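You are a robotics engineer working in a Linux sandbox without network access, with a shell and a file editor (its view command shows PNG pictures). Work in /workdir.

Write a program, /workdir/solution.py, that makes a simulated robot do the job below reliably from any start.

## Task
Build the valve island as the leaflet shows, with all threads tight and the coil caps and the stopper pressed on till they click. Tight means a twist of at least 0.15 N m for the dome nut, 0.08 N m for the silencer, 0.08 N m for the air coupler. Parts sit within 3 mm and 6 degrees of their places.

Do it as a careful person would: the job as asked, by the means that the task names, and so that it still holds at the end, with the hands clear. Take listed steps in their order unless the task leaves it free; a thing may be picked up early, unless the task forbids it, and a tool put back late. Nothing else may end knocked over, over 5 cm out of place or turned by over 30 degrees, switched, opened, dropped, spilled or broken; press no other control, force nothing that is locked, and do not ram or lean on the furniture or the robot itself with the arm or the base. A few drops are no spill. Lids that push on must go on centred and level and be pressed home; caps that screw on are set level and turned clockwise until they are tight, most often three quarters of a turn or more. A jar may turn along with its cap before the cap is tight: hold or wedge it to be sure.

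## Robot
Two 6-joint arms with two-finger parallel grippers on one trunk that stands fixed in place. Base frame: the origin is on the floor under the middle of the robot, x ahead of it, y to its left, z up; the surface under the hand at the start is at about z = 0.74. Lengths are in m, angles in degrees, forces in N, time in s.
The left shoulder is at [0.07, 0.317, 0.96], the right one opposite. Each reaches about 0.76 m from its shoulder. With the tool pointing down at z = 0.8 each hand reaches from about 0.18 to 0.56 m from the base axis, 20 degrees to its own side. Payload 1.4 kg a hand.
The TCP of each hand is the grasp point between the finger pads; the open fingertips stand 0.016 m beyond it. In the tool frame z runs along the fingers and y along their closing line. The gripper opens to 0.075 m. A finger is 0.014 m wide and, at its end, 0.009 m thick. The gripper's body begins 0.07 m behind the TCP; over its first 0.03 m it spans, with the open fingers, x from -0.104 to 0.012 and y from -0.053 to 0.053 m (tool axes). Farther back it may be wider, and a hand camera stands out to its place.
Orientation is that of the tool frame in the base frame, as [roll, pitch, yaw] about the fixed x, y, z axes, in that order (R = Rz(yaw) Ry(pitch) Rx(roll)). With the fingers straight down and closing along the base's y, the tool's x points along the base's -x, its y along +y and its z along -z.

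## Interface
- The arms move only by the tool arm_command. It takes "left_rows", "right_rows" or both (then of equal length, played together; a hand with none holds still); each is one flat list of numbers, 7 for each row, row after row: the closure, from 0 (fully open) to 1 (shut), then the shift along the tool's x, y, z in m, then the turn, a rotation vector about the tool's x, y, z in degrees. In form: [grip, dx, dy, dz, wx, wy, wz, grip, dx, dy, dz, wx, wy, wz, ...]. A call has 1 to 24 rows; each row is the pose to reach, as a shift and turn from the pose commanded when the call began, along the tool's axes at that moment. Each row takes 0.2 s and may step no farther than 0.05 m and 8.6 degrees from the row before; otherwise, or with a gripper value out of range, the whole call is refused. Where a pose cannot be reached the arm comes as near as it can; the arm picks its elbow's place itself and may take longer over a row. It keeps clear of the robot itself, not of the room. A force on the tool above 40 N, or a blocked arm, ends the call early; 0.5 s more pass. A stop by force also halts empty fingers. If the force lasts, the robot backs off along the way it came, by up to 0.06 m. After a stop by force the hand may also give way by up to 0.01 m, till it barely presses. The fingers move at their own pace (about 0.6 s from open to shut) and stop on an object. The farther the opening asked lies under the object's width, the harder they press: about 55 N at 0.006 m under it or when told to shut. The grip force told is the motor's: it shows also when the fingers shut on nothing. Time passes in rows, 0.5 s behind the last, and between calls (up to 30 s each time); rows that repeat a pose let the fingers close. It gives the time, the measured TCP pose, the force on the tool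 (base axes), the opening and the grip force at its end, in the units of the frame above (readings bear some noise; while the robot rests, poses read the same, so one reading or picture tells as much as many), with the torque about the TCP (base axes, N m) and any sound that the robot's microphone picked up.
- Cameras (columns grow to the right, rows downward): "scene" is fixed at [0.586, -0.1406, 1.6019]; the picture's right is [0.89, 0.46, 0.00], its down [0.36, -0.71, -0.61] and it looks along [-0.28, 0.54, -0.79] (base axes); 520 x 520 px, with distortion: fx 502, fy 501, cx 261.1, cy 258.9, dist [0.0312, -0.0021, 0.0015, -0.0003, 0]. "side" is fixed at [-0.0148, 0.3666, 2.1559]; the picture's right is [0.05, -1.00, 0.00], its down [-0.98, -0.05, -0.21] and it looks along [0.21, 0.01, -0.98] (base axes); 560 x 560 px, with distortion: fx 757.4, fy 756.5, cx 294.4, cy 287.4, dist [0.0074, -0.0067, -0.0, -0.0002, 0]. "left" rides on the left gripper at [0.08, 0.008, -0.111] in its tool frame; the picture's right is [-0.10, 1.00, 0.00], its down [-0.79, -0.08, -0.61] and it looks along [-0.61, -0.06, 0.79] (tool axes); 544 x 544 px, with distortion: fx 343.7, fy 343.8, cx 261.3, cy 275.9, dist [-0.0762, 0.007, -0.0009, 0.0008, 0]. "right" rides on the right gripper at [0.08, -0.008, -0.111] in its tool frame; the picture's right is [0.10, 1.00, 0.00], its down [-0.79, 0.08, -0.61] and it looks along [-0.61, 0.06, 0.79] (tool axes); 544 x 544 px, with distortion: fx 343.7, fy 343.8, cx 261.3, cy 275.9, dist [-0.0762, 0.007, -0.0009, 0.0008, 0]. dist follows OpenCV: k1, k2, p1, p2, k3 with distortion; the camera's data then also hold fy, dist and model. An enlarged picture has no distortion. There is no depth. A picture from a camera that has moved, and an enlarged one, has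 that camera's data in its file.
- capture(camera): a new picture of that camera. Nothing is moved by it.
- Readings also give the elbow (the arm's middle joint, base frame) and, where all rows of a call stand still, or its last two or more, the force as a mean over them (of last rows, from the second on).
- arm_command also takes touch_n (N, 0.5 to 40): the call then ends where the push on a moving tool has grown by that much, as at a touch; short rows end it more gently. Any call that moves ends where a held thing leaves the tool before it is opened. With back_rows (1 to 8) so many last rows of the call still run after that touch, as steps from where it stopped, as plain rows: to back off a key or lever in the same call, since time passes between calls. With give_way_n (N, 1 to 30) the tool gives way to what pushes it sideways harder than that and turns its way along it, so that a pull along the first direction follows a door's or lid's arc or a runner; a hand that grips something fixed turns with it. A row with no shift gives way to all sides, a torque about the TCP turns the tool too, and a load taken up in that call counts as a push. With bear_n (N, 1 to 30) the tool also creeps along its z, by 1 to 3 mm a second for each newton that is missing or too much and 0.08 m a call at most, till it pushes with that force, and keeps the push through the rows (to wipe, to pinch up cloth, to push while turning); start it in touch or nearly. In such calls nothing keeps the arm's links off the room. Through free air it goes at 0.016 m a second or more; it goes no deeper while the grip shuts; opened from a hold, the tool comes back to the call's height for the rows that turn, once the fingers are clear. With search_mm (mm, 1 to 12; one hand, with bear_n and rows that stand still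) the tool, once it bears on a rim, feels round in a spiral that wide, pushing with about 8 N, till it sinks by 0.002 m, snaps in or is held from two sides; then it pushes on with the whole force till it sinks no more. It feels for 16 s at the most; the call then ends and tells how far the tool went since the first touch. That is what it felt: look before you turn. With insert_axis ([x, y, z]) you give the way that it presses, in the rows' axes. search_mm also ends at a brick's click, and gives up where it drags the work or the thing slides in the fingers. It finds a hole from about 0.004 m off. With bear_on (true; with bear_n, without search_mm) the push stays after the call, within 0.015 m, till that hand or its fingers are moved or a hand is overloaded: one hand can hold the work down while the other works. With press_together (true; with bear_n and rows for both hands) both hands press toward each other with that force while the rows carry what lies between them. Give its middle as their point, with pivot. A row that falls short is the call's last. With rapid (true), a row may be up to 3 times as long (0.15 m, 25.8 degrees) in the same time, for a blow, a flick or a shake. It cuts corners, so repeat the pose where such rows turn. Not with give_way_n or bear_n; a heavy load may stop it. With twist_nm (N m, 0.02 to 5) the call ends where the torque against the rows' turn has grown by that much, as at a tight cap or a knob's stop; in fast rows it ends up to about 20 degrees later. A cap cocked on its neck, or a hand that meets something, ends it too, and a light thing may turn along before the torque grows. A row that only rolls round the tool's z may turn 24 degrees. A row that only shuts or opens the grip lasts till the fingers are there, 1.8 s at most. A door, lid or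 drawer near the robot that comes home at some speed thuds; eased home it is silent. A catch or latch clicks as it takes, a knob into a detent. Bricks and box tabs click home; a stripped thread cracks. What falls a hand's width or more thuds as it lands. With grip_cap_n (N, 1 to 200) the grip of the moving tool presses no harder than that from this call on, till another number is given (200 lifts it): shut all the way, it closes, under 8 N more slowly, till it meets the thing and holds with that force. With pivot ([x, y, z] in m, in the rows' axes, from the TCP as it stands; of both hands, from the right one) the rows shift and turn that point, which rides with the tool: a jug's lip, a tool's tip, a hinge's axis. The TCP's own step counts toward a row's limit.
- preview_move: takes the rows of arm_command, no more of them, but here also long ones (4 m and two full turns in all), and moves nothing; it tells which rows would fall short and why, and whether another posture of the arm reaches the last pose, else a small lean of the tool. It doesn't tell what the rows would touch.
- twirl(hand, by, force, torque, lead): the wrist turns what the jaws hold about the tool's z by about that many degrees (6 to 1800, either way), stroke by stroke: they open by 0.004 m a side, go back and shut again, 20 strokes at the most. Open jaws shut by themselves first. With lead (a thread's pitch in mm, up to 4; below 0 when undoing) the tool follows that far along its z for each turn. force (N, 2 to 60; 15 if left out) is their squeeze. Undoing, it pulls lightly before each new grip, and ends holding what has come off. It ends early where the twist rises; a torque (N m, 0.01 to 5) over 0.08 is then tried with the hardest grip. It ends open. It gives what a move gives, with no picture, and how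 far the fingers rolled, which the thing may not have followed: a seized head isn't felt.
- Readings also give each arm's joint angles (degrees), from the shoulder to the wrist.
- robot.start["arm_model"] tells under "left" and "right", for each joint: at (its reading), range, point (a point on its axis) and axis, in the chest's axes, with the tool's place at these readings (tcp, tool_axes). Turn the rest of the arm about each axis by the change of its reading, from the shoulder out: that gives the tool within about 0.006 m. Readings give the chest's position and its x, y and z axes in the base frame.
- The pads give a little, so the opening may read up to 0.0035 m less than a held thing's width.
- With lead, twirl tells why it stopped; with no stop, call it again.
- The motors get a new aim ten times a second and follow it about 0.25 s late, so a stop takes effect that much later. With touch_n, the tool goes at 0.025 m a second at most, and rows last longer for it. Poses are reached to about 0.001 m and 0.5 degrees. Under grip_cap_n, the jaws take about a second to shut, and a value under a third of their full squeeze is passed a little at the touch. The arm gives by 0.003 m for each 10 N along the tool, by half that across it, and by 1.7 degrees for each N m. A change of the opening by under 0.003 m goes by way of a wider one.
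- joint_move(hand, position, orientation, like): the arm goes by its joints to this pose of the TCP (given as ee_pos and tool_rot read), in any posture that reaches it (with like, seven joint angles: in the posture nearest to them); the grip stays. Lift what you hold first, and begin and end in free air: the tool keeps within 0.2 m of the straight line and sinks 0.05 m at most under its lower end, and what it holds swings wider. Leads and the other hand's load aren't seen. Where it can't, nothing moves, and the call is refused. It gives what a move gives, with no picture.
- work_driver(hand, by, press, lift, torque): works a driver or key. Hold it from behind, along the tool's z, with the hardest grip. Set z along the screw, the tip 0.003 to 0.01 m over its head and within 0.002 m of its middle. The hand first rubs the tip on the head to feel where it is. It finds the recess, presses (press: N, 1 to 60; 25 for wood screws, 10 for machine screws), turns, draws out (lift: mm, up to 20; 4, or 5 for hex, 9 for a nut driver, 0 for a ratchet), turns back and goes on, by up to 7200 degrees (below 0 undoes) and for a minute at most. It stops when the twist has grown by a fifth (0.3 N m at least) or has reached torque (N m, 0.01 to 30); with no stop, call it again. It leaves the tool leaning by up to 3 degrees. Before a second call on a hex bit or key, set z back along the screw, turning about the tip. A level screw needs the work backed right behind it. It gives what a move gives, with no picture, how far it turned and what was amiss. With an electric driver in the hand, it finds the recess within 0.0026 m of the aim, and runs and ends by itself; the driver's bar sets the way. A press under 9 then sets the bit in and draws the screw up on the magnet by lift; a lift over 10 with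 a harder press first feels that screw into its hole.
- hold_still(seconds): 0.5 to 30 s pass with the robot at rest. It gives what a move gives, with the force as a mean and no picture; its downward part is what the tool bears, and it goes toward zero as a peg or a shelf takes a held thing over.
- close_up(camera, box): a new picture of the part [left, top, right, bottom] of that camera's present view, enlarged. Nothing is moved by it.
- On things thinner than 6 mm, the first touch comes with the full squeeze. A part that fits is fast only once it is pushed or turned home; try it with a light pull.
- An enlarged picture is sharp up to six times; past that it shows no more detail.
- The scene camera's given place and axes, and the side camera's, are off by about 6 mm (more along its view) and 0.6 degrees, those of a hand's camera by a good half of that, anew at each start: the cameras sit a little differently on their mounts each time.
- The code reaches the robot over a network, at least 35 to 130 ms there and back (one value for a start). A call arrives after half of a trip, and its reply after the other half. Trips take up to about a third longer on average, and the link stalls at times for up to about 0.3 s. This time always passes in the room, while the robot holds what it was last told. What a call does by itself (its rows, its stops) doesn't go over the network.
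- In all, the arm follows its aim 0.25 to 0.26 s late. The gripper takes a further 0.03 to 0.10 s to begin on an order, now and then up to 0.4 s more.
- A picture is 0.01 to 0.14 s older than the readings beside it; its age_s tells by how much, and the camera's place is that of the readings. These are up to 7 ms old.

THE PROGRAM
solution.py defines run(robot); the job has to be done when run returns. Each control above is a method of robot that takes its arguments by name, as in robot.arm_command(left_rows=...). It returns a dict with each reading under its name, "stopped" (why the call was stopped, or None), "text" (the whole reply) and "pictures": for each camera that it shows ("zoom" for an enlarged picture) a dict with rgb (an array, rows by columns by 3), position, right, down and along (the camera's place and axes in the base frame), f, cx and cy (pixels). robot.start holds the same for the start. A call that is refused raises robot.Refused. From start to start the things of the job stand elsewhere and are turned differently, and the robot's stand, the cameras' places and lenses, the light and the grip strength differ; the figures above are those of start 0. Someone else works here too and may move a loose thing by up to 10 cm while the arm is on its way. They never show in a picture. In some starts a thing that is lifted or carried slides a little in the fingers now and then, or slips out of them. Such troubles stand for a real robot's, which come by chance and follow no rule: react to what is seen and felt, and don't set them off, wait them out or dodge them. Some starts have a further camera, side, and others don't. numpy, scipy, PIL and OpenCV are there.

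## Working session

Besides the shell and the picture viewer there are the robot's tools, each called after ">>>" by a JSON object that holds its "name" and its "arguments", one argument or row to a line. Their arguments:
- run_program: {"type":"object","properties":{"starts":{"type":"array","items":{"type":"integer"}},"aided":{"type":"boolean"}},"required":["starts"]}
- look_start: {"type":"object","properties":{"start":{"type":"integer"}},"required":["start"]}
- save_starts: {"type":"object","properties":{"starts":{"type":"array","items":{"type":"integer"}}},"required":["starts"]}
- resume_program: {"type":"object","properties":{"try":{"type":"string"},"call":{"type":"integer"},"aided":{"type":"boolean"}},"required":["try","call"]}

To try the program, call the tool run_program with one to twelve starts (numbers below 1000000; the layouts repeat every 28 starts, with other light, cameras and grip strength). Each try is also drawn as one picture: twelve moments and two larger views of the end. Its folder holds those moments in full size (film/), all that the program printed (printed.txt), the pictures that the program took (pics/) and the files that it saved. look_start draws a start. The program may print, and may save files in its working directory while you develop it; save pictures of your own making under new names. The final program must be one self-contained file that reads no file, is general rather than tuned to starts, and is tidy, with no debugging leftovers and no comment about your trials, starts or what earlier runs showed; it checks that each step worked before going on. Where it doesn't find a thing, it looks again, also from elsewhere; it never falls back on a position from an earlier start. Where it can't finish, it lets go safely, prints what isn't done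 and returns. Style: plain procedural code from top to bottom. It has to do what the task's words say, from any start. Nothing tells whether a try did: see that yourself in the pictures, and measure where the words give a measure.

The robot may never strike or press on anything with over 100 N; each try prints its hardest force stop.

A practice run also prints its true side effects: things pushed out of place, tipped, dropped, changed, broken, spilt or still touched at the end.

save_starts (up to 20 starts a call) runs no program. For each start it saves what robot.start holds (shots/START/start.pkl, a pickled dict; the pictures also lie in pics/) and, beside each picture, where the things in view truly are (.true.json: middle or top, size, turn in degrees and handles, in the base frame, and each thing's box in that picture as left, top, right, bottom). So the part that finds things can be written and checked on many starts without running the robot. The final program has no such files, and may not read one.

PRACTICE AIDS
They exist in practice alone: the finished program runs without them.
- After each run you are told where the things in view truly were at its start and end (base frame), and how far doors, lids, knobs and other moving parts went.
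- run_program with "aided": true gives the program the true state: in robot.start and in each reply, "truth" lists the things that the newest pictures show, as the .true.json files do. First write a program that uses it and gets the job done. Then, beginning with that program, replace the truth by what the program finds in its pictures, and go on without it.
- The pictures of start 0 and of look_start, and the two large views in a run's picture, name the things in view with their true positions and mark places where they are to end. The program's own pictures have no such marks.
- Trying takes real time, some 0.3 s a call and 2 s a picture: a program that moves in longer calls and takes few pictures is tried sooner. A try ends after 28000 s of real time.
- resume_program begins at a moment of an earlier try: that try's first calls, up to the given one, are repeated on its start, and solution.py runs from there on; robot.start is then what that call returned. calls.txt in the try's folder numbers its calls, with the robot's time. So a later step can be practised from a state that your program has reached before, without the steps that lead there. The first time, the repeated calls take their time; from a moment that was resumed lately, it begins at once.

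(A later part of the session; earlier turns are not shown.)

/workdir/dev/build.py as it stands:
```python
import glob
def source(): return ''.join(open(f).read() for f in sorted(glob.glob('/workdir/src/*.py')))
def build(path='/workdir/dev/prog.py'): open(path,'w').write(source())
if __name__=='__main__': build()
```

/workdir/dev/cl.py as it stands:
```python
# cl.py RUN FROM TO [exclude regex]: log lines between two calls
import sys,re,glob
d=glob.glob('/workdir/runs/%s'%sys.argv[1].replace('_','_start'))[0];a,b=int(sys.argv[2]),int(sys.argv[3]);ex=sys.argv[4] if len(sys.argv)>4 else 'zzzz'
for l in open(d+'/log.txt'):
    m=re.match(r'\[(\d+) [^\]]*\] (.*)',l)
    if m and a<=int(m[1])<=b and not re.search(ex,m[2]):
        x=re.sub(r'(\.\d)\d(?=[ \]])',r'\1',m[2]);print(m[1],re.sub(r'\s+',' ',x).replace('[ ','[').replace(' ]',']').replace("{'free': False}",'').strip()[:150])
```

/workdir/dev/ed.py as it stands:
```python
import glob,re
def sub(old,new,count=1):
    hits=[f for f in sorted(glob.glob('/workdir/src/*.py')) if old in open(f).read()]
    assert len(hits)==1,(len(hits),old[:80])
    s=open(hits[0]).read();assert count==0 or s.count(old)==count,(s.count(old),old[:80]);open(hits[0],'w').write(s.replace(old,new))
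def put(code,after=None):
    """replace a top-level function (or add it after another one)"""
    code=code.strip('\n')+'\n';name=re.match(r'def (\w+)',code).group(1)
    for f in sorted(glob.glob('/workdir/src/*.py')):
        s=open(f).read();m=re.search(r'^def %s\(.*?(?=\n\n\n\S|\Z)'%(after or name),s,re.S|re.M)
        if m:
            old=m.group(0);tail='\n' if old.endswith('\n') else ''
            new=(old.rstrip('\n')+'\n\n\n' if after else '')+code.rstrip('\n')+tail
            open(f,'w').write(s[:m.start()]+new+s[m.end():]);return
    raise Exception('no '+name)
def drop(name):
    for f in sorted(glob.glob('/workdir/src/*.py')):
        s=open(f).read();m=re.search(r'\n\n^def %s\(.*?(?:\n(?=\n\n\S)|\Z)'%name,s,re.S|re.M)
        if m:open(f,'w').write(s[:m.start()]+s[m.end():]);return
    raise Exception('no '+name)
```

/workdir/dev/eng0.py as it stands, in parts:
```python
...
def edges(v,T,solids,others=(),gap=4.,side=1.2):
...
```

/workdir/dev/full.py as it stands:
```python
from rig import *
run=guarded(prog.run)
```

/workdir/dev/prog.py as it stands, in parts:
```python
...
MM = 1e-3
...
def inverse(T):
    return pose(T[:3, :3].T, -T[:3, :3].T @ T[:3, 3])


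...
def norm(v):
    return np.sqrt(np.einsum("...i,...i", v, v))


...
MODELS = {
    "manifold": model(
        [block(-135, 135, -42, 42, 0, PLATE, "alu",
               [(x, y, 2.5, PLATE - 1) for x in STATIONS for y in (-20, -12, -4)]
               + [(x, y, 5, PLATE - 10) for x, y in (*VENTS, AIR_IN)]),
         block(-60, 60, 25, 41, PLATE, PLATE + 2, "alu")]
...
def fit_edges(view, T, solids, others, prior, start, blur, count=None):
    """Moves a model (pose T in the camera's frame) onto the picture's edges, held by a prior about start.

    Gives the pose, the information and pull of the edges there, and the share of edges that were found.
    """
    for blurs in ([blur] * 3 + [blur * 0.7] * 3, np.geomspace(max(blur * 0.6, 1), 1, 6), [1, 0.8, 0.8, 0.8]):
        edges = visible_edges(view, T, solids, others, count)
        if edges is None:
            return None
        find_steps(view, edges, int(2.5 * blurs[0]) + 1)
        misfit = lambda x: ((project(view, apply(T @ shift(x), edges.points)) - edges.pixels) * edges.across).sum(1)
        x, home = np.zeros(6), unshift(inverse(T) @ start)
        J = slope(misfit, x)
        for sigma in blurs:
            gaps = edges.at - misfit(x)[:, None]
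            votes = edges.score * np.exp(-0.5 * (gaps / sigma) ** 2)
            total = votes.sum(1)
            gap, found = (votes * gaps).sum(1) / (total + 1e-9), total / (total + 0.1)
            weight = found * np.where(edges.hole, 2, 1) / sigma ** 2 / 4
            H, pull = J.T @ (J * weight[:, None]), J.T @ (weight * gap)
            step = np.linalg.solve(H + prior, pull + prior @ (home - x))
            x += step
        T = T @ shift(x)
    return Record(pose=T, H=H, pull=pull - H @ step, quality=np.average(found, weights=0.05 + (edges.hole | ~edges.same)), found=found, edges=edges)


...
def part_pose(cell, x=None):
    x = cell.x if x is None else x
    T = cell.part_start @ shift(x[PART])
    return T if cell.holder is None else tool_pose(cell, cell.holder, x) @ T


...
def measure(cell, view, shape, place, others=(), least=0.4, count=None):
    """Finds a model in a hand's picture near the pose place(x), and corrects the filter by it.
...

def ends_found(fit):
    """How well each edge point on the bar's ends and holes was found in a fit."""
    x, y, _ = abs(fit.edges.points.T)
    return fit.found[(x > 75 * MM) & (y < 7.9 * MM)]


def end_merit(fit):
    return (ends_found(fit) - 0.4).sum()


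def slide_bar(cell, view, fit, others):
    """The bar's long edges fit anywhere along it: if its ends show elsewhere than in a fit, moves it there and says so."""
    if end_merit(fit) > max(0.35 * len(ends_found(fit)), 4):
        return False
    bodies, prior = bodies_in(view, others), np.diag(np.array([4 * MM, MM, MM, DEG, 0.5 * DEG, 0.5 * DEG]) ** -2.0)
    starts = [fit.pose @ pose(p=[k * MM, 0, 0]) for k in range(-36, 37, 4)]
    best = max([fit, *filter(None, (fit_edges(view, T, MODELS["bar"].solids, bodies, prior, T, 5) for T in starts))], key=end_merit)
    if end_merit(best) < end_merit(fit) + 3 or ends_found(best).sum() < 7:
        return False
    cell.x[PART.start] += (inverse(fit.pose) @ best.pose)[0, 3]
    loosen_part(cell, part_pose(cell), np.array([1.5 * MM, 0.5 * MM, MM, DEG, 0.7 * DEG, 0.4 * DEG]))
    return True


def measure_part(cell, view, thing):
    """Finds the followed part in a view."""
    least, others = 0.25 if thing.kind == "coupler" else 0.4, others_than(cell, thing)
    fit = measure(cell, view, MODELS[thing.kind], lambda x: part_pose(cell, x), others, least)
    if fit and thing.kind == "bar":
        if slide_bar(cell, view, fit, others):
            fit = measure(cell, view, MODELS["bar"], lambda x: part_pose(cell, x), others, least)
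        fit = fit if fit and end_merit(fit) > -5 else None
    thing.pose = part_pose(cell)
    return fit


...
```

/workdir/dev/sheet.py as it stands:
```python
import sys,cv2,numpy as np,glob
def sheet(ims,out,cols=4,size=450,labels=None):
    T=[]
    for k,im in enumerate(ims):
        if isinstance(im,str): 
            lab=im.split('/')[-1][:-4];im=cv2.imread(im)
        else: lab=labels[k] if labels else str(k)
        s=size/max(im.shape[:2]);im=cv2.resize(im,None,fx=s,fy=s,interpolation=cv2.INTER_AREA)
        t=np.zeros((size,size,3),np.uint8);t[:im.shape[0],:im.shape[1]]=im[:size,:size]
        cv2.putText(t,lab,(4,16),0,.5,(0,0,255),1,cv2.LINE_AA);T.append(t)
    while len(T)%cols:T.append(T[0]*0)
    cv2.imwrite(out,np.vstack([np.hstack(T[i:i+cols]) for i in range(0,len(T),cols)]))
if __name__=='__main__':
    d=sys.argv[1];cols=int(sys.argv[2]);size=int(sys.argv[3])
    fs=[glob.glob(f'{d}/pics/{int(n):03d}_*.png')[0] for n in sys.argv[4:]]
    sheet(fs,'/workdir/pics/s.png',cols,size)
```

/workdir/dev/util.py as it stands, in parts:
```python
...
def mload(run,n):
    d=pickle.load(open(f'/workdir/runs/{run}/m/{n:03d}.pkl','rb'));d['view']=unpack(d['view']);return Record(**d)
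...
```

View /workdir/dev/v.png

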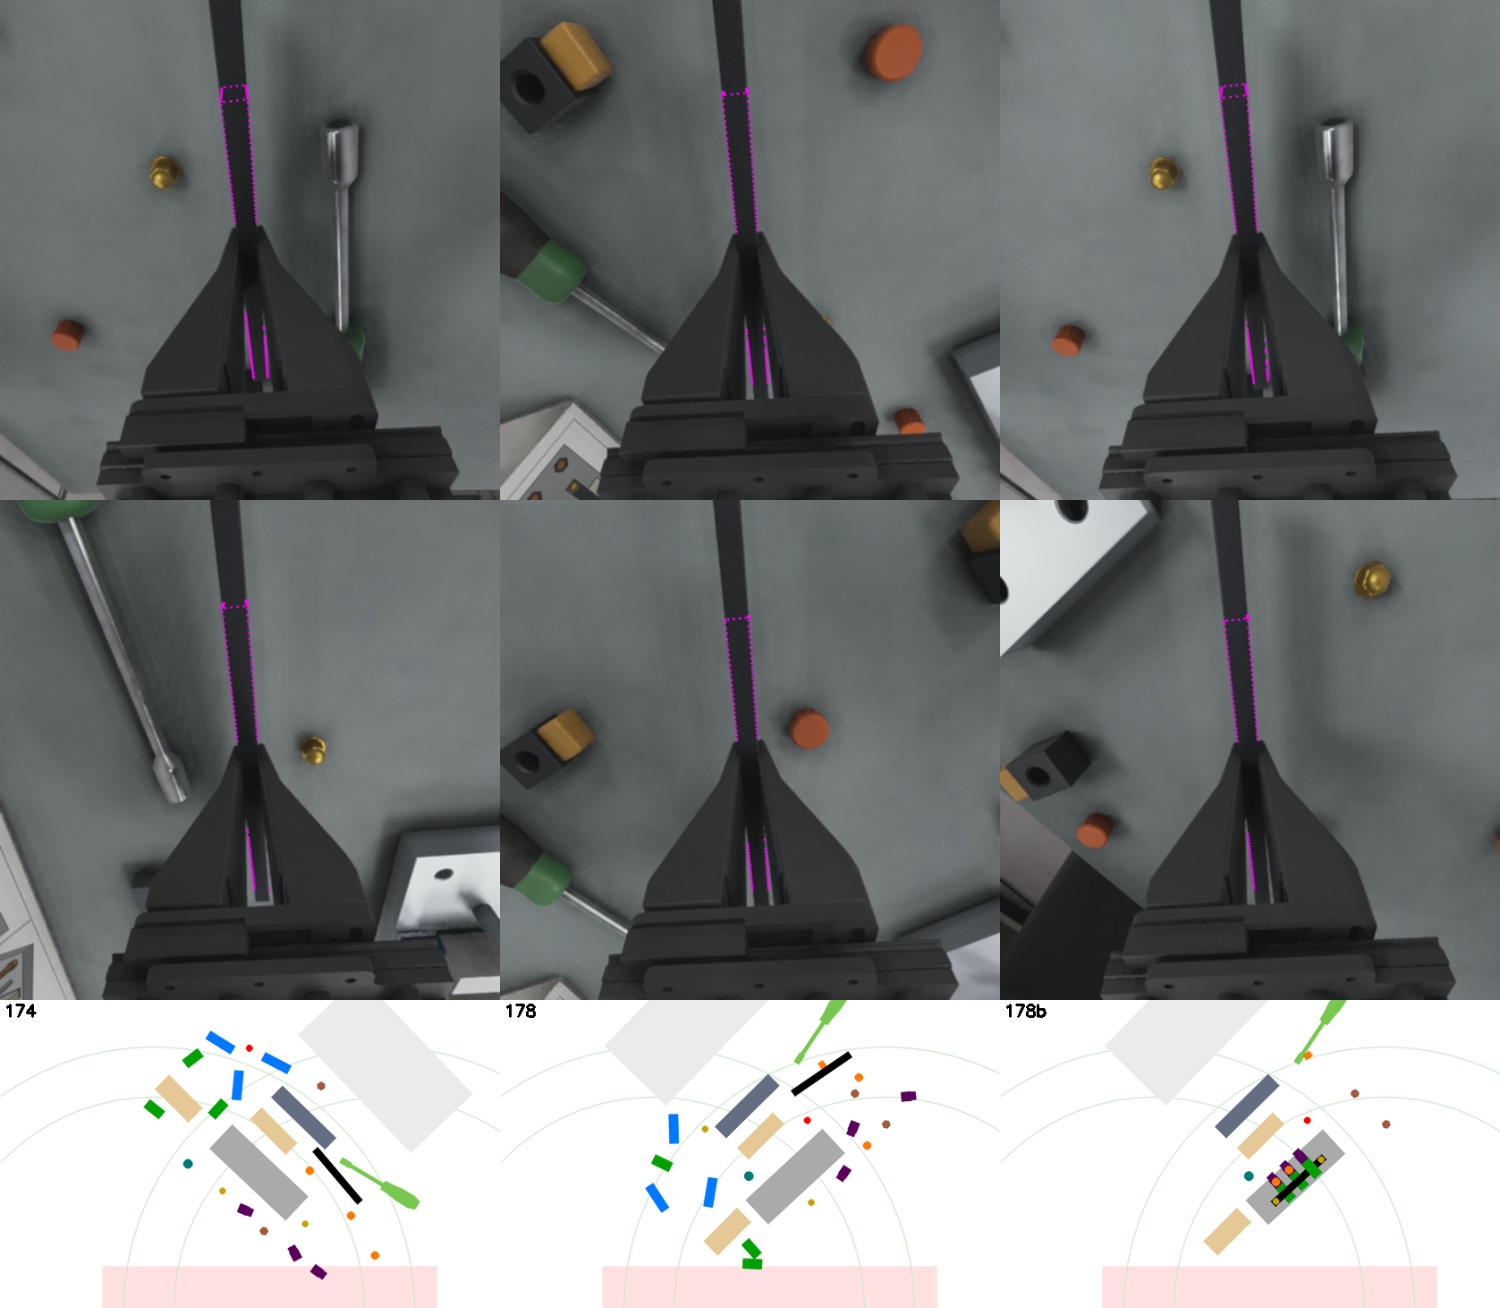

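```bash
cd /workdir/dev; cat > e.py <<'E'
from ed import *
put('''
def ends_found(fit):
    """How clearly each edge point on the bar's ends and holes shows in a fit."""
    x, y, _ = abs(fit.edges.points.T)
    return np.interp(fit.found[(x > 75 * MM) & (y < 7.9 * MM) & (fit.edges.hole | ~fit.edges.same)], [0.55, 0.8], [0, 1])
''')
put('''
def end_merit(fit):
    return (ends_found(fit) - 0.25).sum()
''')
sub("max(0.35 * len(ends_found(fit)), 4)","max(0.55 * len(ends_found(fit)), 4)")
sub("end_merit(fit) + 3 or ends_found(best).sum() < 7","end_merit(fit) + 3 or ends_found(best).sum() < 6")
sub("end_merit(fit) > -5 else None","end_merit(fit) > -4 else None")
E
python e.py; cd ..; cat > dev/t.py <<'E'
from util import *
import glob,sys
from multiprocessing import Pool
def one(a):
    run,n=a;d=mload(run,n);c=d.cell;v=d.view;c.work=MODELS['manifold']
    import copy;c2=copy.deepcopy(c)
    f0=measure(c2,v,MODELS['bar'],lambda x:part_pose(c2,x),d.others)
    if not f0:return None
    c.things=list(d.others);t=Record(kind='bar',pose=part_pose(c),seat=None);t0=time.time()
    f=measure_part(c,v,t)
    return run[-3:],n,end_merit(f0),f and end_merit(f),(inverse(part_pose(c2))@part_pose(c))[0,3]/MM,time.time()-t0,len(ends_found(f0))
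jobs=[(f.split('/')[3],int(f.split('/')[-1][:3])) for f in sorted(glob.glob('/workdir/runs/03[57]_*/m/*_bar.jpg'))]
jobs=[j for j in jobs if not(j[0][-3:] in('144','159','166') and j[1]%3)]
print(len(jobs))
res=[r for r in Pool(2).map(one,jobs) if r]
for r in res:
    if r[3] is None or abs(r[4])>.01 or r[3]<0:print(r[0],r[1],'%.0f/%d'%(r[2],r[6]),r[3] and '%.0f'%r[3],'dx %.1f'%r[4],end=' | ')
print(np.mean([r[5] for r in res]))
E
OMP_NUM_THREADS=1 timeout 550 python dev/t.py; python dev/sm.py 032 | grep start66 | cut -c1-600; grep -n "manifold \[" runs/037_start170/log.txt | sed 's/.*manifold/m/' | awk 'NR%5==0' | tr '\n' ' '
```

```text
415
142 24 -5/19 6 dx 3.8 | 142 46 -0/1 -0 dx 0.0 | 142 47 -0/1 -0 dx 0.0 | 143 123 -6/23 6 dx 8.3 | 143 124 -4/22 4 dx 6.8 | 144 120 6/23 8 dx -1.1 | 144 126 2/24 11 dx -5.6 | 144 129 -2/23 10 dx -5.7 | 144 135 -3/23 10 dx -5.7 | 144 141 -3/23 4 dx -6.6 | 144 147 -5/23 3 dx -6.2 | 144 153 -4/23 2 dx -7.1 | 144 159 -4/23 1 dx -7.1 | 144 165 -5/23 1 dx -7.4 | 159 111 11/23 16 dx 2.5 | 159 120 10/31 14 dx -7.8 | 159 126 12/31 18 dx 3.5 | 159 132 5/30 11 dx 3.4 | 159 138 13/32 18 dx 3.2 | 159 144 13/32 20 dx 3.1 | 159 150 -3/32 18 dx 1.9 | 166 129 12/32 19 dx -4.0 | 166 135 11/32 17 dx -3.9 | 166 141 12/32 17 dx -3.8 | 166 147 13/32 17 dx -3.8 | 166 153 11/32 17 dx -3.9 | 166 159 12/32 17 dx -3.8 | 166 165 12/32 18 dx -3.6 | 166 168 16/33 18 dx -1.0 | 167 108 -1/20 15 dx 6.8 | 167 109 -1/20 14 dx 6.4 | 167 110 0/0 8 dx 9.7 | 167 111 0/0 11 dx 6.0 | 167 112 8/18 13 dx 0.6 | 167 129 0/0 9 dx 27.5 | 167 130 0/0 9 dx 26.4 | 167 131 1/2 0.0 dx -14.9 | 167 132 0/0 6 dx -15.4 | 167 133 0/0 12 dx -28.2 | 167 134 0/0 12 dx -31.5 | 167 143 3/20 3 dx -0.0 | 167 149 0/0 11 dx 27.3 | 167 150 0/0 10 dx 26.2 | 167 153 2/2 7 dx 32.4 | 167 154 2/2 7 dx 35.8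 | 167 155 1/3 5 dx -15.3 | 167 156 1/2 6 dx -16.5 | 167 157 0/0 12 dx -28.4 | 167 158 0/0 10 dx -28.1 | 167 160 2/2 4 dx 18.8 | 167 161 0/0 11 dx 27.9 | 167 162 0/0 10 dx 26.9 | 167 163 2/4 6 dx -35.1 | 167 164 0/0 6 dx -34.5 | 167 165 0/0 8 dx -36.4 | 167 166 0/0 8 dx -35.7 | 167 167 -1/20 3 dx -35.0 | 167 168 1/3 5 dx -35.5 | 167 169 2/2 8 dx -19.0 | 167 170 2/2 5 dx -23.5 | 167 171 2/2 9 dx -11.1 | 167 172 2/2 6 dx -15.0 | 167 173 1/1 8 dx -18.3 | 167 174 1/1 7 dx -18.6 | 167 192 -0/4 -0 dx 0.0 | 167 194 0/0 6 dx 16.5 | 167 195 0/0 11 dx 27.6 | 167 202 0/0 8 dx 33.3 | 167 203 0/0 8 dx 36.1 | 168 23 13/33 17 dx 3.2 | 168 24 12/35 19 dx 3.1 | 168 25 13/35 24 dx 3.1 | 169 108 14/33 18 dx 2.0 | 169 132 16/33 20 dx 0.9 | 170 24 -4/19 4 dx 5.0 | 170 29 11/30 19 dx 2.2 | 170 31 5/24 12 dx 1.4 | 170 33 10/24 13 dx 1.2 | 171 160 -1/23 5 dx 4.7 | 172 167 -6/24 8 dx -33.5 | 172 168 2/23 6 dx 0.3 | 172 169 -0/2 -0 dx 0.0 | 172 171 -6/22 5 dx -4.8 | 172 172 -5/22 6 dx -4.9 | 173 109 -5/23 17 dx 12.2 | 173 110 -7/33 24 dx 12.4 | 173 111 -7/36 19 dx 12.7 | 173 114 -5/24 13 dx 13.1 | 173 116 -5/24 13 dx 13.0 | 173 118 -6/24 12 dx 13.0 | 173 120 -4/16 10 dx 27.8 | 173 122 -4/16 6 dx 21.7 | 173 124 -6/23 6 dx 21.3 | 173 126 -4/22 5 dx 21.7 | 173 128 -4/15 5 dx 20.6 | 174 136 -7/41 24 dx -0.2 | 176 108 -2/9 -2 dx 0.0 | 176 109 12/33 16 dx -4.6 | 0.5989532441195875
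032_start66 t=2326/6992/3113  open124 gas(!68 stopped in row 13 (left hand): the held thing <arrive,travel> !70 the gasket is not in the fingers as it was<free_hands,put_aside> s !95 the gasket has slid too far in the fingers<fetch> s e2) gas(s !154 stopped in row 7 (right hand): the held thing <arrive,travel> !158 the gasket is not in the fingers as it was<free_hands,put_aside> s..) | push s s.. !427 stopped in row 7 (left hand): the held thing l<sweep,travel> !427 stopped in row 7 (left hand): the held thing l<sweep,travel> s.. r23 s r24 s r23 s r21 r21 !641 a pose was out of reach<arrive,tr
m [ 0.84  0.27 -0.21] m [-1.08  1.58  0.03] m [-0.29 -0.48 -0.02] m [-0.17 -0.49  0.09] m [ 1.11 -2.31  0.08] m [ 0.99 -0.83 -0.08] m [ 0.43 -2.63 -0.31] m [-0.52 -2.9   0.1 ] m [ 1.22 -2.76  0.3 ] m [ 0.5  -2.98  0.25] m [-0.6  -3.12  0.05] m [ 0.38 -2.57  0.13] m [ 0.31 -2.85  0.25] m [ 0.68 -3.14  0.06] m [-0.94 -2.07  0.5 ] m [-0.13 -2.82 -0.11] m [-0.4  -3.18  0.04] m [-0.72 -3.67  0.17] m [ 0.19 -3.05  0.47] 
```

```bash
cd /workdir/dev; cat > e.py <<'E'
from ed import *
put('''
def ends_found(fit):
    """How clearly each edge point that faces along the bar, on its ends and holes, shows in a fit."""
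    return np.interp(fit.found[(fit.facing[:, 0] > 0.3) & (fit.edges.hole | ~fit.edges.same)], [0.55, 0.8], [0, 1])
''')
sub("""    return Record(pose=T, H=H, pull=pull - H @ step, quality=np.average(found, weights=0.05 + (edges.hole | ~edges.same)), found=found, edges=edges)""",
"""    return Record(pose=T, H=H, pull=pull - H @ step, edges=edges, found=found, facing=abs(J[:, :3]) / (norm(J[:, :3])[:, None] + 1e-9),
                  quality=np.average(found, weights=0.05 + (edges.hole | ~edges.same)))""")
sub("ends_found(best).sum() < 6","ends_found(best).sum() < 5")
sub("end_merit(fit) + 3 or","end_merit(fit) + 2.5 or")
sub("end_merit(fit) > -4 else None","end_merit(fit) > -3 else None")
E
python e.py; cd ..; OMP_NUM_THREADS=1 timeout 550 python dev/t.py; python dev/cl.py 037_170 0 300 'measure|seat' | cut -c1-200 | grep -v 'drive.*z [0-9][0-9][0-9]' | sed -n '1,200p' | grep -n -v drive | sed -n '8,75p'
```

```text
415
142 24 -4/17 6 dx 3.8 | 143 123 -5/21 5 dx 8.3 | 143 124 -3/20 4 dx 6.8 | 144 120 5/19 7 dx -1.1 | 144 126 1/26 14 dx -5.6 | 144 129 -3/23 12 dx -5.7 | 144 135 -4/23 13 dx -5.7 | 144 141 -4/23 5 dx -6.5 | 144 147 -5/23 6 dx -6.2 | 144 153 -3/19 3 dx -7.1 | 144 159 -3/19 4 dx -7.1 | 144 165 -4/19 3 dx -7.4 | 151 119 7/20 12 dx -1.5 | 154 19 10/18 12 dx 0.8 | 159 111 9/18 13 dx 2.5 | 159 120 9/26 12 dx 3.5 | 159 126 10/26 18 dx 3.5 | 159 132 4/26 12 dx 3.4 | 159 138 12/28 18 dx 3.2 | 159 144 12/28 19 dx 3.1 | 159 150 -3/28 17 dx 1.9 | 166 129 11/28 15 dx -4.0 | 166 135 10/28 14 dx -3.9 | 166 141 11/28 14 dx -3.8 | 166 147 12/28 14 dx -3.8 | 166 153 10/28 12 dx -3.9 | 166 159 11/28 14 dx -3.8 | 166 165 11/28 14 dx -4.6 | 166 168 14/29 15 dx -1.0 | 167 108 -1/5 4 dx 6.8 | 167 109 -1/5 -1 dx 0.0 | 167 112 -1/4 -1 dx 0.0 | 167 129 0/0 3 dx 7.7 | 167 130 0/0 3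 dx 10.7 | 167 133 0/0 5 dx -28.2 | 167 134 0/0 6 dx -31.5 | 167 138 -0/5 -0 dx 0.0 | 167 143 3/4 7 dx -0.1 | 167 148 3/4 4 dx 15.6 | 167 149 0/0 4 dx 12.2 | 167 150 0/0 2 dx 15.3 | 167 157 0/0 6 dx -31.7 | 167 158 0/0 4 dx -31.7 | 167 161 0/0 5 dx 23.9 | 167 162 0/0 4 dx 26.9 | 167 176 -1/4 -1 dx 0.0 | 167 186 -1/5 -1 dx 0.0 | 167 195 0/0 4 dx 27.6 | 167 197 -1/5 -1 dx 0.0 | 168 23 11/32 15 dx 3.2 | 168 24 9/31 20 dx 3.1 | 168 25 10/32 24 dx 3.1 | 169 108 12/29 17 dx 2.0 | 169 132 15/29 18 dx 0.9 | 170 24 -4/17 4 dx 4.6 | 170 29 7/22 15 dx 2.2 | 170 31 5/20 12 dx 1.4 | 170 33 9/20 12 dx 1.2 | 172 167 -5/19 5 dx -33.5 | 172 171 -4/18 6 dx -4.8 | 172 172 -5/20 7 dx -4.9 | 173 109 -5/21 18 dx 12.2 | 173 110 -6/29 25 dx 12.4 | 173 111 -6/32 18 dx 12.7 | 173 114 -4/20 14 dx 13.1 | 173 116 -4/20 14 dx 13.0 | 173 118 -5/20 13 dx 13.0 | 173 120 -4/15 7 dx 27.8 | 173 122 -4/15 6 dx 21.7 | 173 124 -5/21 6 dx 21.3 | 173 126 -3/21 6 dx 21.7 | 173 128 -4/14 6 dx 20.6 | 174 136 -4/39 24 dx -0.2 | 176 108 -1/7 -1 dx 0.0 | 176 109 12/29 15 dx -4.6 | 0.782030446104484
12:68 SWEEP cost 23.6 [0. 120. 0.] tilt 33 slope 40
13:74 release cost 1.4 [327. 66.] lean 0 up 1.0
17:92 STOCK 2 None gone ['cap [212. -68. -0.] up [-0. -0. 1.]', 'coil [175. 82. 0.] up [-0. -0. 1.]'] new ['gasket [166. 371. -0.] up [0. 0. 1.]', 'cap [381
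18:92 PUSHED True ['gasket [506. 646. -0.] up [-0. -0. 1.]', 'gasket [269. 541. 7.] up [0. -0. 1.]', 'gasket [166. 371. -0.] up [0. 0. 1.]']
19:92 WORK near gasket [166. 371. -0.] up [0. 0. 1.]
20:92 WORK push gasket [166. 371. -0.] up [0. 0. 1.]
21:95 plan push left cost 31.3 [0. 120. 0.] bar x-70 pick 0.2
22:95 take bar left gcost 6.6
24:99 STOCK 3 left gone ['coil [175. 82. 0.] up [-0. -0. 1.]'] new ['coil [168. 74. 0.] up [-0. -0. 1.]'] missing {'bar': 1}
25:99 PUSHED True ['gasket [506. 646. -0.] up [-0. -0. 1.]', 'gasket [269. 541. 7.] up [0. -0. 1.]', 'gasket [165. 373. 0.] up [0. -0. 1.]']
26:110 STOCK 4 None gone [] new ['bar [278. 60. 0.] up [0. -0. 1.]'] missing {}
27:110 WORK near gasket [165. 373. 0.] up [0. -0. 1.]
28:110 WORK push gasket [165. 373. 0.] up [0. -0. 1.]
29:113 plan push left cost 31.2 [0. 120. 0.] bar x-70 pick 1.3
30:113 take bar left gcost 6.6
35:121 shut bar from 39.6 to 15.2 (16.0) site in tool [2.9 -1.0 16.2]
37:123 SWEEP cost 23.3 [0. 120. 0.] tilt 25 slope 37
38:129 release cost 1.2 [339. -9.] lean 0 up 1.0
42:147 STOCK 5 None gone [] new ['gasket [155. 398. -0.] up [0. 0. 1.]'] missing {}
43:147 PUSHED True ['gasket [506. 646. -0.] up [-0. -0. 1.]', 'gasket [269. 541. 7.] up [0. -0. 1.]', 'gasket [155. 398. -0.] up [0. 0. 1.]']
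44:147 WORK near coil [168. 74. 0.] up [-0. -0. 1.]
45:147 take coil left gcost 14.3
49:158 shut coil from 71.4 to 39.2 (36.0) site in tool [2.8 -1.2 13.1]
51:160 release cost 1.9 [314. 127.] lean 0 up 1.0
55:165 WORK gasket [-46. -12.]
56:165 plan gasket left cost 6.9 w 48 tilt 25 gasket [506. 646. -0.] up [-0. -0. 1.]
57:165 take gasket left gcost 1.7
61:172 shut gasket from 72.1 to 47.6 (48.0) site in tool [0.3 1.2 17.5]
66:181 ENTERED gasket tries 1 off [0.1 -0.3 4.7] [0.1 0.1 0.1] F [-0.3 -0.2 0.6] M [0.0 -0.0 -0.0] w 47.6
70:187 CHECK gasket [0.1 0.2 -0.1] [0.2 0.1 0.0] manifold [-1.6 1.2 0.0]
71:187 DONE gasket
72:187 WORK gasket [0. -12.]
73:187 plan gasket left cost 7.1 w 48 tilt 0 gasket [269. 541. 7.] up [0. -0. 1.]
74:187 take gasket left gcost 0.0
78:193 shut gasket from 72.3 to 47.8 (48.0) site in tool [1.1 -0.7 14.2]
83:202 ENTERED gasket tries 1 off [0.2 -0.0 6.4] [0.1 0.1 0.0] F [-0.7 0.3 1.2] M [0.0 0.0 -0.0] w 47.8
87:208 CHECK gasket [0.2 -0.6 -0.4] [0.0 0.2 -0.1] manifold [-1.5 0.2 0.0]
88:208 DONE gasket
89:208 WORK gasket [46. -12.]
90:208 plan gasket left cost 19.7 w 24 tilt 29 relay askew 0 gasket [155. 398. -0.] up [0. 0. 1.]
91:208 take gasket left gcost 11.0
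99:220 MISHAP RuntimeError('the fingers are held up on their way down') in ['fetch', 'take', 'reach_grip']
100:220 RECOVER
102:231 STOCK 6 None gone [] new ['gasket [155. 398. -0.] up [0. 0. 1.]'] missing {}
103:231 WORK gasket [46. -12.]
104:231 plan gasket left cost 22.0 w 24 tilt 27 relay askew 0 gasket [155. 398. -0.] up [0. 0. 1.]
105:231 WORK push gasket [155. 398. -0.] up [0. 0. 1.]
106:234 plan push left cost 30.1 [0. 90. 0.] bar x-70 pick 30.0
107:234 take bar left gcost 2.1
111:241 shut bar from 40.0 to 15.0 (16.0) site in tool [0.9 -0.5 16.9]
113:243 release cost 3.4 [316. 622.] lean 0 up 1.0
117:249 PUSHED True ['gasket [154. 400. 0.] up [0. -0. 1.]']
118:249 WORK gasket [46. -12.]
119:249 plan gasket left cost 21.0 w 24 tilt 26 relay askew 0 gasket [154. 400. 0.] up [0. -0. 1.]
120:249 take gasket left gcost 12.4
121:253 RECOVER
123:264 STOCK 7 None gone [] new ['gasket [155. 398. -0.] up [0. 0. 1.]'] missing {}
125:267 CHECK gasket [0.1 0.0 0.1] [0.4 -0.1 -0.0] manifold [0.1 -0.2 0.0]
126:270 CHECK gasket [-0.0 0.1 0.1] [0.9 -0.0 -0.2] manifold [0.2 -0.1 -0.0]
127:270 WORK gasket [46. -12.]
128:270 plan gasket left cost 24.3 w 24 tilt 28 relay askew 0 gasket [155. 398. -0.] up [0. 0. 1.]
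129:270 WORK push gasket [155. 398. -0.] up [0. 0. 1.]
130:273 plan push left cost 25.0 [0. 90. 0.] bar x-70 pick 1.6
131:273 take bar left gcost 6.1
138:282 shut bar from 36.9 to 15.3 (16.0) site in tool [-3.5 -0.6 16.7]
140:284 SWEEP cost 17.3 [0. 90. 0.] tilt 24 slope 39
141:290 release cost 2.1 [316. 622.] lean 0 up 1.0
```

```bash
cd /workdir; ls; wc -l src/*.py; cat solution.py; cat dev/ed.py | head -60; cat dev/build.py
```

```text
dev
pics
runs
shots
solution.py
src
src_bak1
src_bak10
src_bak2
src_bak3
src_bak4
src_bak5
src_bak6
src_bak7
src_bak8
src_bak9
start0
   176 src/a_geometry.py
   156 src/b_shapes.py
    42 src/c_colours.py
   357 src/d_vision.py
   161 src/e_calibration.py
   164 src/f_motion.py
   263 src/g_finding.py
   218 src/h_looking.py
   383 src/i_routes.py
   330 src/j_grasps.py
   326 src/k_handling.py
   189 src/k_pushing.py
   251 src/l_mounting.py
   223 src/n_job.py
  3239 total
import sys;sys.path.insert(0,'/workdir/dev')
from full import run
import glob,re
def sub(old,new,count=1):
    hits=[f for f in sorted(glob.glob('/workdir/src/*.py')) if old in open(f).read()]
    assert len(hits)==1,(len(hits),old[:80])
    s=open(hits[0]).read();assert count==0 or s.count(old)==count,(s.count(old),old[:80]);open(hits[0],'w').write(s.replace(old,new))
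def put(code,after=None):
    """replace a top-level function (or add it after another one)"""
    code=code.strip('\n')+'\n';name=re.match(r'def (\w+)',code).group(1)
    for f in sorted(glob.glob('/workdir/src/*.py')):
        s=open(f).read();m=re.search(r'^def %s\(.*?(?=\n\n\n\S|\Z)'%(after or name),s,re.S|re.M)
        if m:
            old=m.group(0);tail='\n' if old.endswith('\n') else ''
            new=(old.rstrip('\n')+'\n\n\n' if after else '')+code.rstrip('\n')+tail
            open(f,'w').write(s[:m.start()]+new+s[m.end():]);return
    raise Exception('no '+name)
def drop(name):
    for f in sorted(glob.glob('/workdir/src/*.py')):
        s=open(f).read();m=re.search(r'\n\n^def %s\(.*?(?:\n(?=\n\n\S)|\Z)'%name,s,re.S|re.M)
        if m:open(f,'w').write(s[:m.start()]+s[m.end():]);return
    raise Exception('no '+name)
import glob
def source(): return ''.join(open(f).read() for f in sorted(glob.glob('/workdir/src/*.py')))
def build(path='/workdir/dev/prog.py'): open(path,'w').write(source())
if __name__=='__main__': build()
```

```bash
cd /workdir; cat src/n_job.py
```

```text
# ---------------------------------------------------------------- the leaflet

def step(kind, places, height, entry, rest=0, lead=0.0):
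    """Parts of one kind: their poses on the manifold, and how far above them they meet their pins or holes, and their threads.

    Half hidden by the fingers, a part looks farther from the camera than it is, by lead.
    """
    return [Record(kind=kind, pose=pose(p=np.array([x, y, height]) * MM), entry=entry * MM, rest=rest * MM, lead=lead * MM) for x, y in places]


STEPS = [step("gasket", [(x, -12) for x in STATIONS], PLATE, 12),
         step("valve", [(x, -12) for x in STATIONS], PLATE + 3, 9.5, lead=0.4),
         step("bar", [(0, -12)], 57, 15),
         step("nut", STUDS, 65, 7.1, 5.9, lead=0.4),
         step("coil", [(x, 25) for x in STATIONS], 39, 35, lead=1.7),
         step("cap", [(x, 25) for x in STATIONS], 65, 10, lead=1.1),
         step("silencer", VENTS, PLATE - 6, 7, 3, lead=1.0),
         step("coupler", [AIR_IN], PLATE - 6, 7.6, 3, lead=0.5),
         step("stopper", [FITTING], 26.5, 13, lead=1.3)]
SEATS = list(itertools.chain(*STEPS))
PATIENCE = 800


def occupant(cell, seat):
    """The part that is on a seat, if any."""
    return next((t for t in cell.things if t.kind == seat.kind and t.seat is not None and norm((t.seat - seat.pose)[:2, 3]) < 5 * MM), None)


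def is_done(cell, seat):
    return occupant(cell, seat) is not None and occupant(cell, seat).fast


def loose_parts(cell, kind):
    return [t for t in cell.things if t.kind == kind and t.seat is None]


def surroundings(cell, thing):
    """The obstacles as they will stand when a part's turn comes."""
    earlier = list(itertools.takewhile(lambda seat: seat.kind != thing.kind, SEATS))
    gone = [t for t in cell.things if any(t.kind == seat.kind for seat in earlier)]
    built = [columns_of(Record(kind=seat.kind, pose=manifold_pose(cell) @ seat.pose)) for seat in earlier]
    return np.vstack([obstacles(cell, [thing] + gone)] + built)


def adopt(cell, seat):
    """A part that is taken for loose but stands square on a seat becomes that seat's, yet to be checked."""
    driven = seat.kind in THREADED + PRESSED
    for thing in loose_parts(cell, seat.kind):
        own = inverse(manifold_pose(cell)) @ thing.pose
        offset, yaw = (own - seat.pose)[:3, 3], np.arctan2(own[1, 0], own[0, 0])
        if norm(offset[:2]) < 3 * MM and own[2, 2] > 0.99 and offset[2] < (seat.entry + MM if driven else 2 * MM):
            if driven or np.cos(yaw * MODELS[seat.kind].symmetry) > 0.98:
                thing.seat = pose(turn(2, yaw if driven else np.round(yaw / np.pi) * np.pi), seat.pose[:3, 3] + UP * np.clip(offset[2], 0, seat.rest))
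                return thing
    return None


def free_hands(cell):
    """Lets go of a part on its seat, draws the hands up, and sets a loose part down."""
    if cell.holder is not None:
        work_fingers(cell, cell.holder, 0)
    if cell.holder is not None and cell.arms[cell.holder].width < 3 * MM:
        cell.arms[cell.holder].load, cell.holder = np.zeros((0, 3)), None
    if cell.holder is not None and cell.handled.seat is not None:
        let_go(cell, cell.holder, cell.handled)
    for hand, arm in cell.arms.items():
        if arm.opening == 0 and hand != cell.holder:
            work_fingers(cell, hand, min(arm.width + 10 * MM, FULL_OPENING))
        if tool_pose(cell, hand)[2, 3] < TABLE + 0.1:
            draw_back(cell, hand)
    if cell.P[MANIFOLD, MANIFOLD][0, 0] > (10 * MM) ** 2:
        regain_manifold(cell)
    if cell.holder is not None:
        put_aside(cell, cell.handled)


def recover(cell):
    """After a mishap: frees the hands, forgets where the parts near it were, and looks anew."""
    free_hands(cell)
    if cell.handled is not None:
        place = middle_of(cell.handled)
        cell.things = [t for t in cell.things if t.seat is not None or t.kind not in WANTED or norm(middle_of(t) - place) > 0.08]
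    loosen_manifold(cell, 2 * MM)
    survey(cell)


def recheck(cell):
    """Looks again at the gaskets and coils that nothing holds down yet, for a mishap may have pulled one off."""
    for seat in SEATS:
        stack = [t for t in cell.things if t.seat is not None and norm((t.seat - seat.pose)[:2, 3]) < MM]
        if seat.kind in ("gasket", "coil") and is_done(cell, seat) and len(stack) == 1:
            check_seat(cell, None, stack[0], seat)


def bring_nearer(cell, thing):
    """Moves a stranded part by a poor grasp, or else pushes it; gives False if neither is open."""
    onward = functools.partial(onward_costs, cell, next(seat for seat in SEATS if seat.kind == thing.kind))
    plan = plan_relay(cell, thing, onward)
    if plan.cost == np.inf or plan.grasp.cost > POOR_GRASP:
        return push_part(cell, thing)
    if take(cell, plan):
        put_aside(cell, thing, onward)
    return True


def gather(cell):
    """While the bar is still free to push with, finds all parts, and brings up those that no grasp will suit when their turn comes."""
    left_alone, upset, sought = [], False, False
    complete = lambda: all(shortfall(cell, kind) <= 0 for kind in WANTED)
    cell.tried = []
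    for attempt in range(10):
        try:
            if upset:
                recover(cell)
            upset = False
            if not sought and not complete():
                sought = True
                search(cell, survey(cell), complete, 14)
            parts = [t for kind in WANTED if kind != "bar" for t in loose_parts(cell, kind) if all(t is not other for other in left_alone)]
            thing = next((t for t in parts if stranded(cell, t)), None)
            if thing is None:
                return
            if not bring_nearer(cell, thing):
                left_alone.append(thing)
        except (RuntimeError, cell.robot.Refused) as mishap:
            print(f"gathering: {mishap}")
            upset = True
    free_hands(cell)


def fetch(cell, seat):
    """Takes a loose part a step toward a seat; gives it once it has entered there, still held."""
    if not loose_parts(cell, seat.kind):
        search(cell, survey(cell), lambda: loose_parts(cell, seat.kind), 20)
    if not loose_parts(cell, seat.kind):
        raise RuntimeError(f"no {seat.kind} is to be found")
    plan = plan_move(cell, loose_parts(cell, seat.kind), seat)
    if plan is None or plan.cost > 2 * STRANDED:
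        thing = loose_parts(cell, seat.kind)[0] if plan is None else plan.thing
        if stranded(cell, thing) and push_part(cell, thing):
            return None
    if plan is None:
        raise RuntimeError(f"no grasp is open on a {seat.kind}")
    if not take(cell, plan):
        return None
    if plan.seat is None:
        return put_aside(cell, plan.thing, functools.partial(onward_costs, cell, seat))
    enter(cell, plan, seat)
    return plan.thing


def work_on(cell, seat):
    """Does the next thing that a seat needs: finds a part, moves it nearer, or fits and fastens it."""
    cell.sounds = ""
    thing = occupant(cell, seat) or adopt(cell, seat) or fetch(cell, seat)
    if thing is None:
        return
    cell.handled, hand = thing, cell.holder
    if thing.kind in THREADED:
        if hand is not None:
            start_thread(cell, hand, thing)
        hand = screw_in(cell, hand, thing, seat)
    elif hand is not None:
        press_home(cell, hand, over_seat(cell, thing.seat, 0), (8, 12) if thing.kind in PRESSED else (3,))
        let_go(cell, hand, thing)
    elif thing.kind in PRESSED:
        hand = push_top(cell, thing)
        thing.presses += 1
    thing.fast = thing.kind not in PRESSED or clicked(cell) or thing.presses > 1
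    check_seat(cell, hand, thing, seat)


def finish_seat(cell, seat):
    """Works on a seat, and on any earlier one that has come undone, till it is done or too many tries have failed."""
    upset, mishaps, began = False, 0, cell.clock
    cell.tried = []
    for attempt in range(24):
        try:
            if upset:
                recover(cell)
                if mishaps % 4 == 2:
                    recheck(cell)
            upset = False
            work_on(cell, next(seat for seat in SEATS if not is_done(cell, seat)))
        except (RuntimeError, cell.robot.Refused) as mishap:
            print(f"{seat.kind}: {mishap}")
            upset, mishaps = True, mishaps + 1
        if is_done(cell, seat):
            return
        if mishaps > 12 or cell.clock - began > PATIENCE:
            break
    raise RuntimeError(f"the {seat.kind} could not be fitted")


def withdraw(cell):
    """Frees the hands and folds the arms away, as far as that goes."""
    for attempt in range(3):
        try:
            free_hands(cell)
            for hand in SIDE:
                park(cell, hand)
            return
        except (RuntimeError, cell.robot.Refused) as mishap:
            print(f"withdrawing: {mishap}")
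            cell.P[MANIFOLD, MANIFOLD] = np.diag([5 * MM, 5 * MM, 2 * DEG]) ** 2


def run(robot):
    cell = new_cell(robot)
    try:
        get_bearings(cell)
        take_inventory(cell)
        for seat in SEATS:
            if seat is SEATS[0] or seat.kind == "bar":
                gather(cell)
            finish_seat(cell, seat)
    except (RuntimeError, robot.Refused) as mishap:
        print(f"Giving up: {mishap}")
    withdraw(cell)
    missing = [seat.kind for seat in SEATS if not is_done(cell, seat)]
    print("Not done: " + ", ".join(missing) if missing else "The valve island is built.")
```

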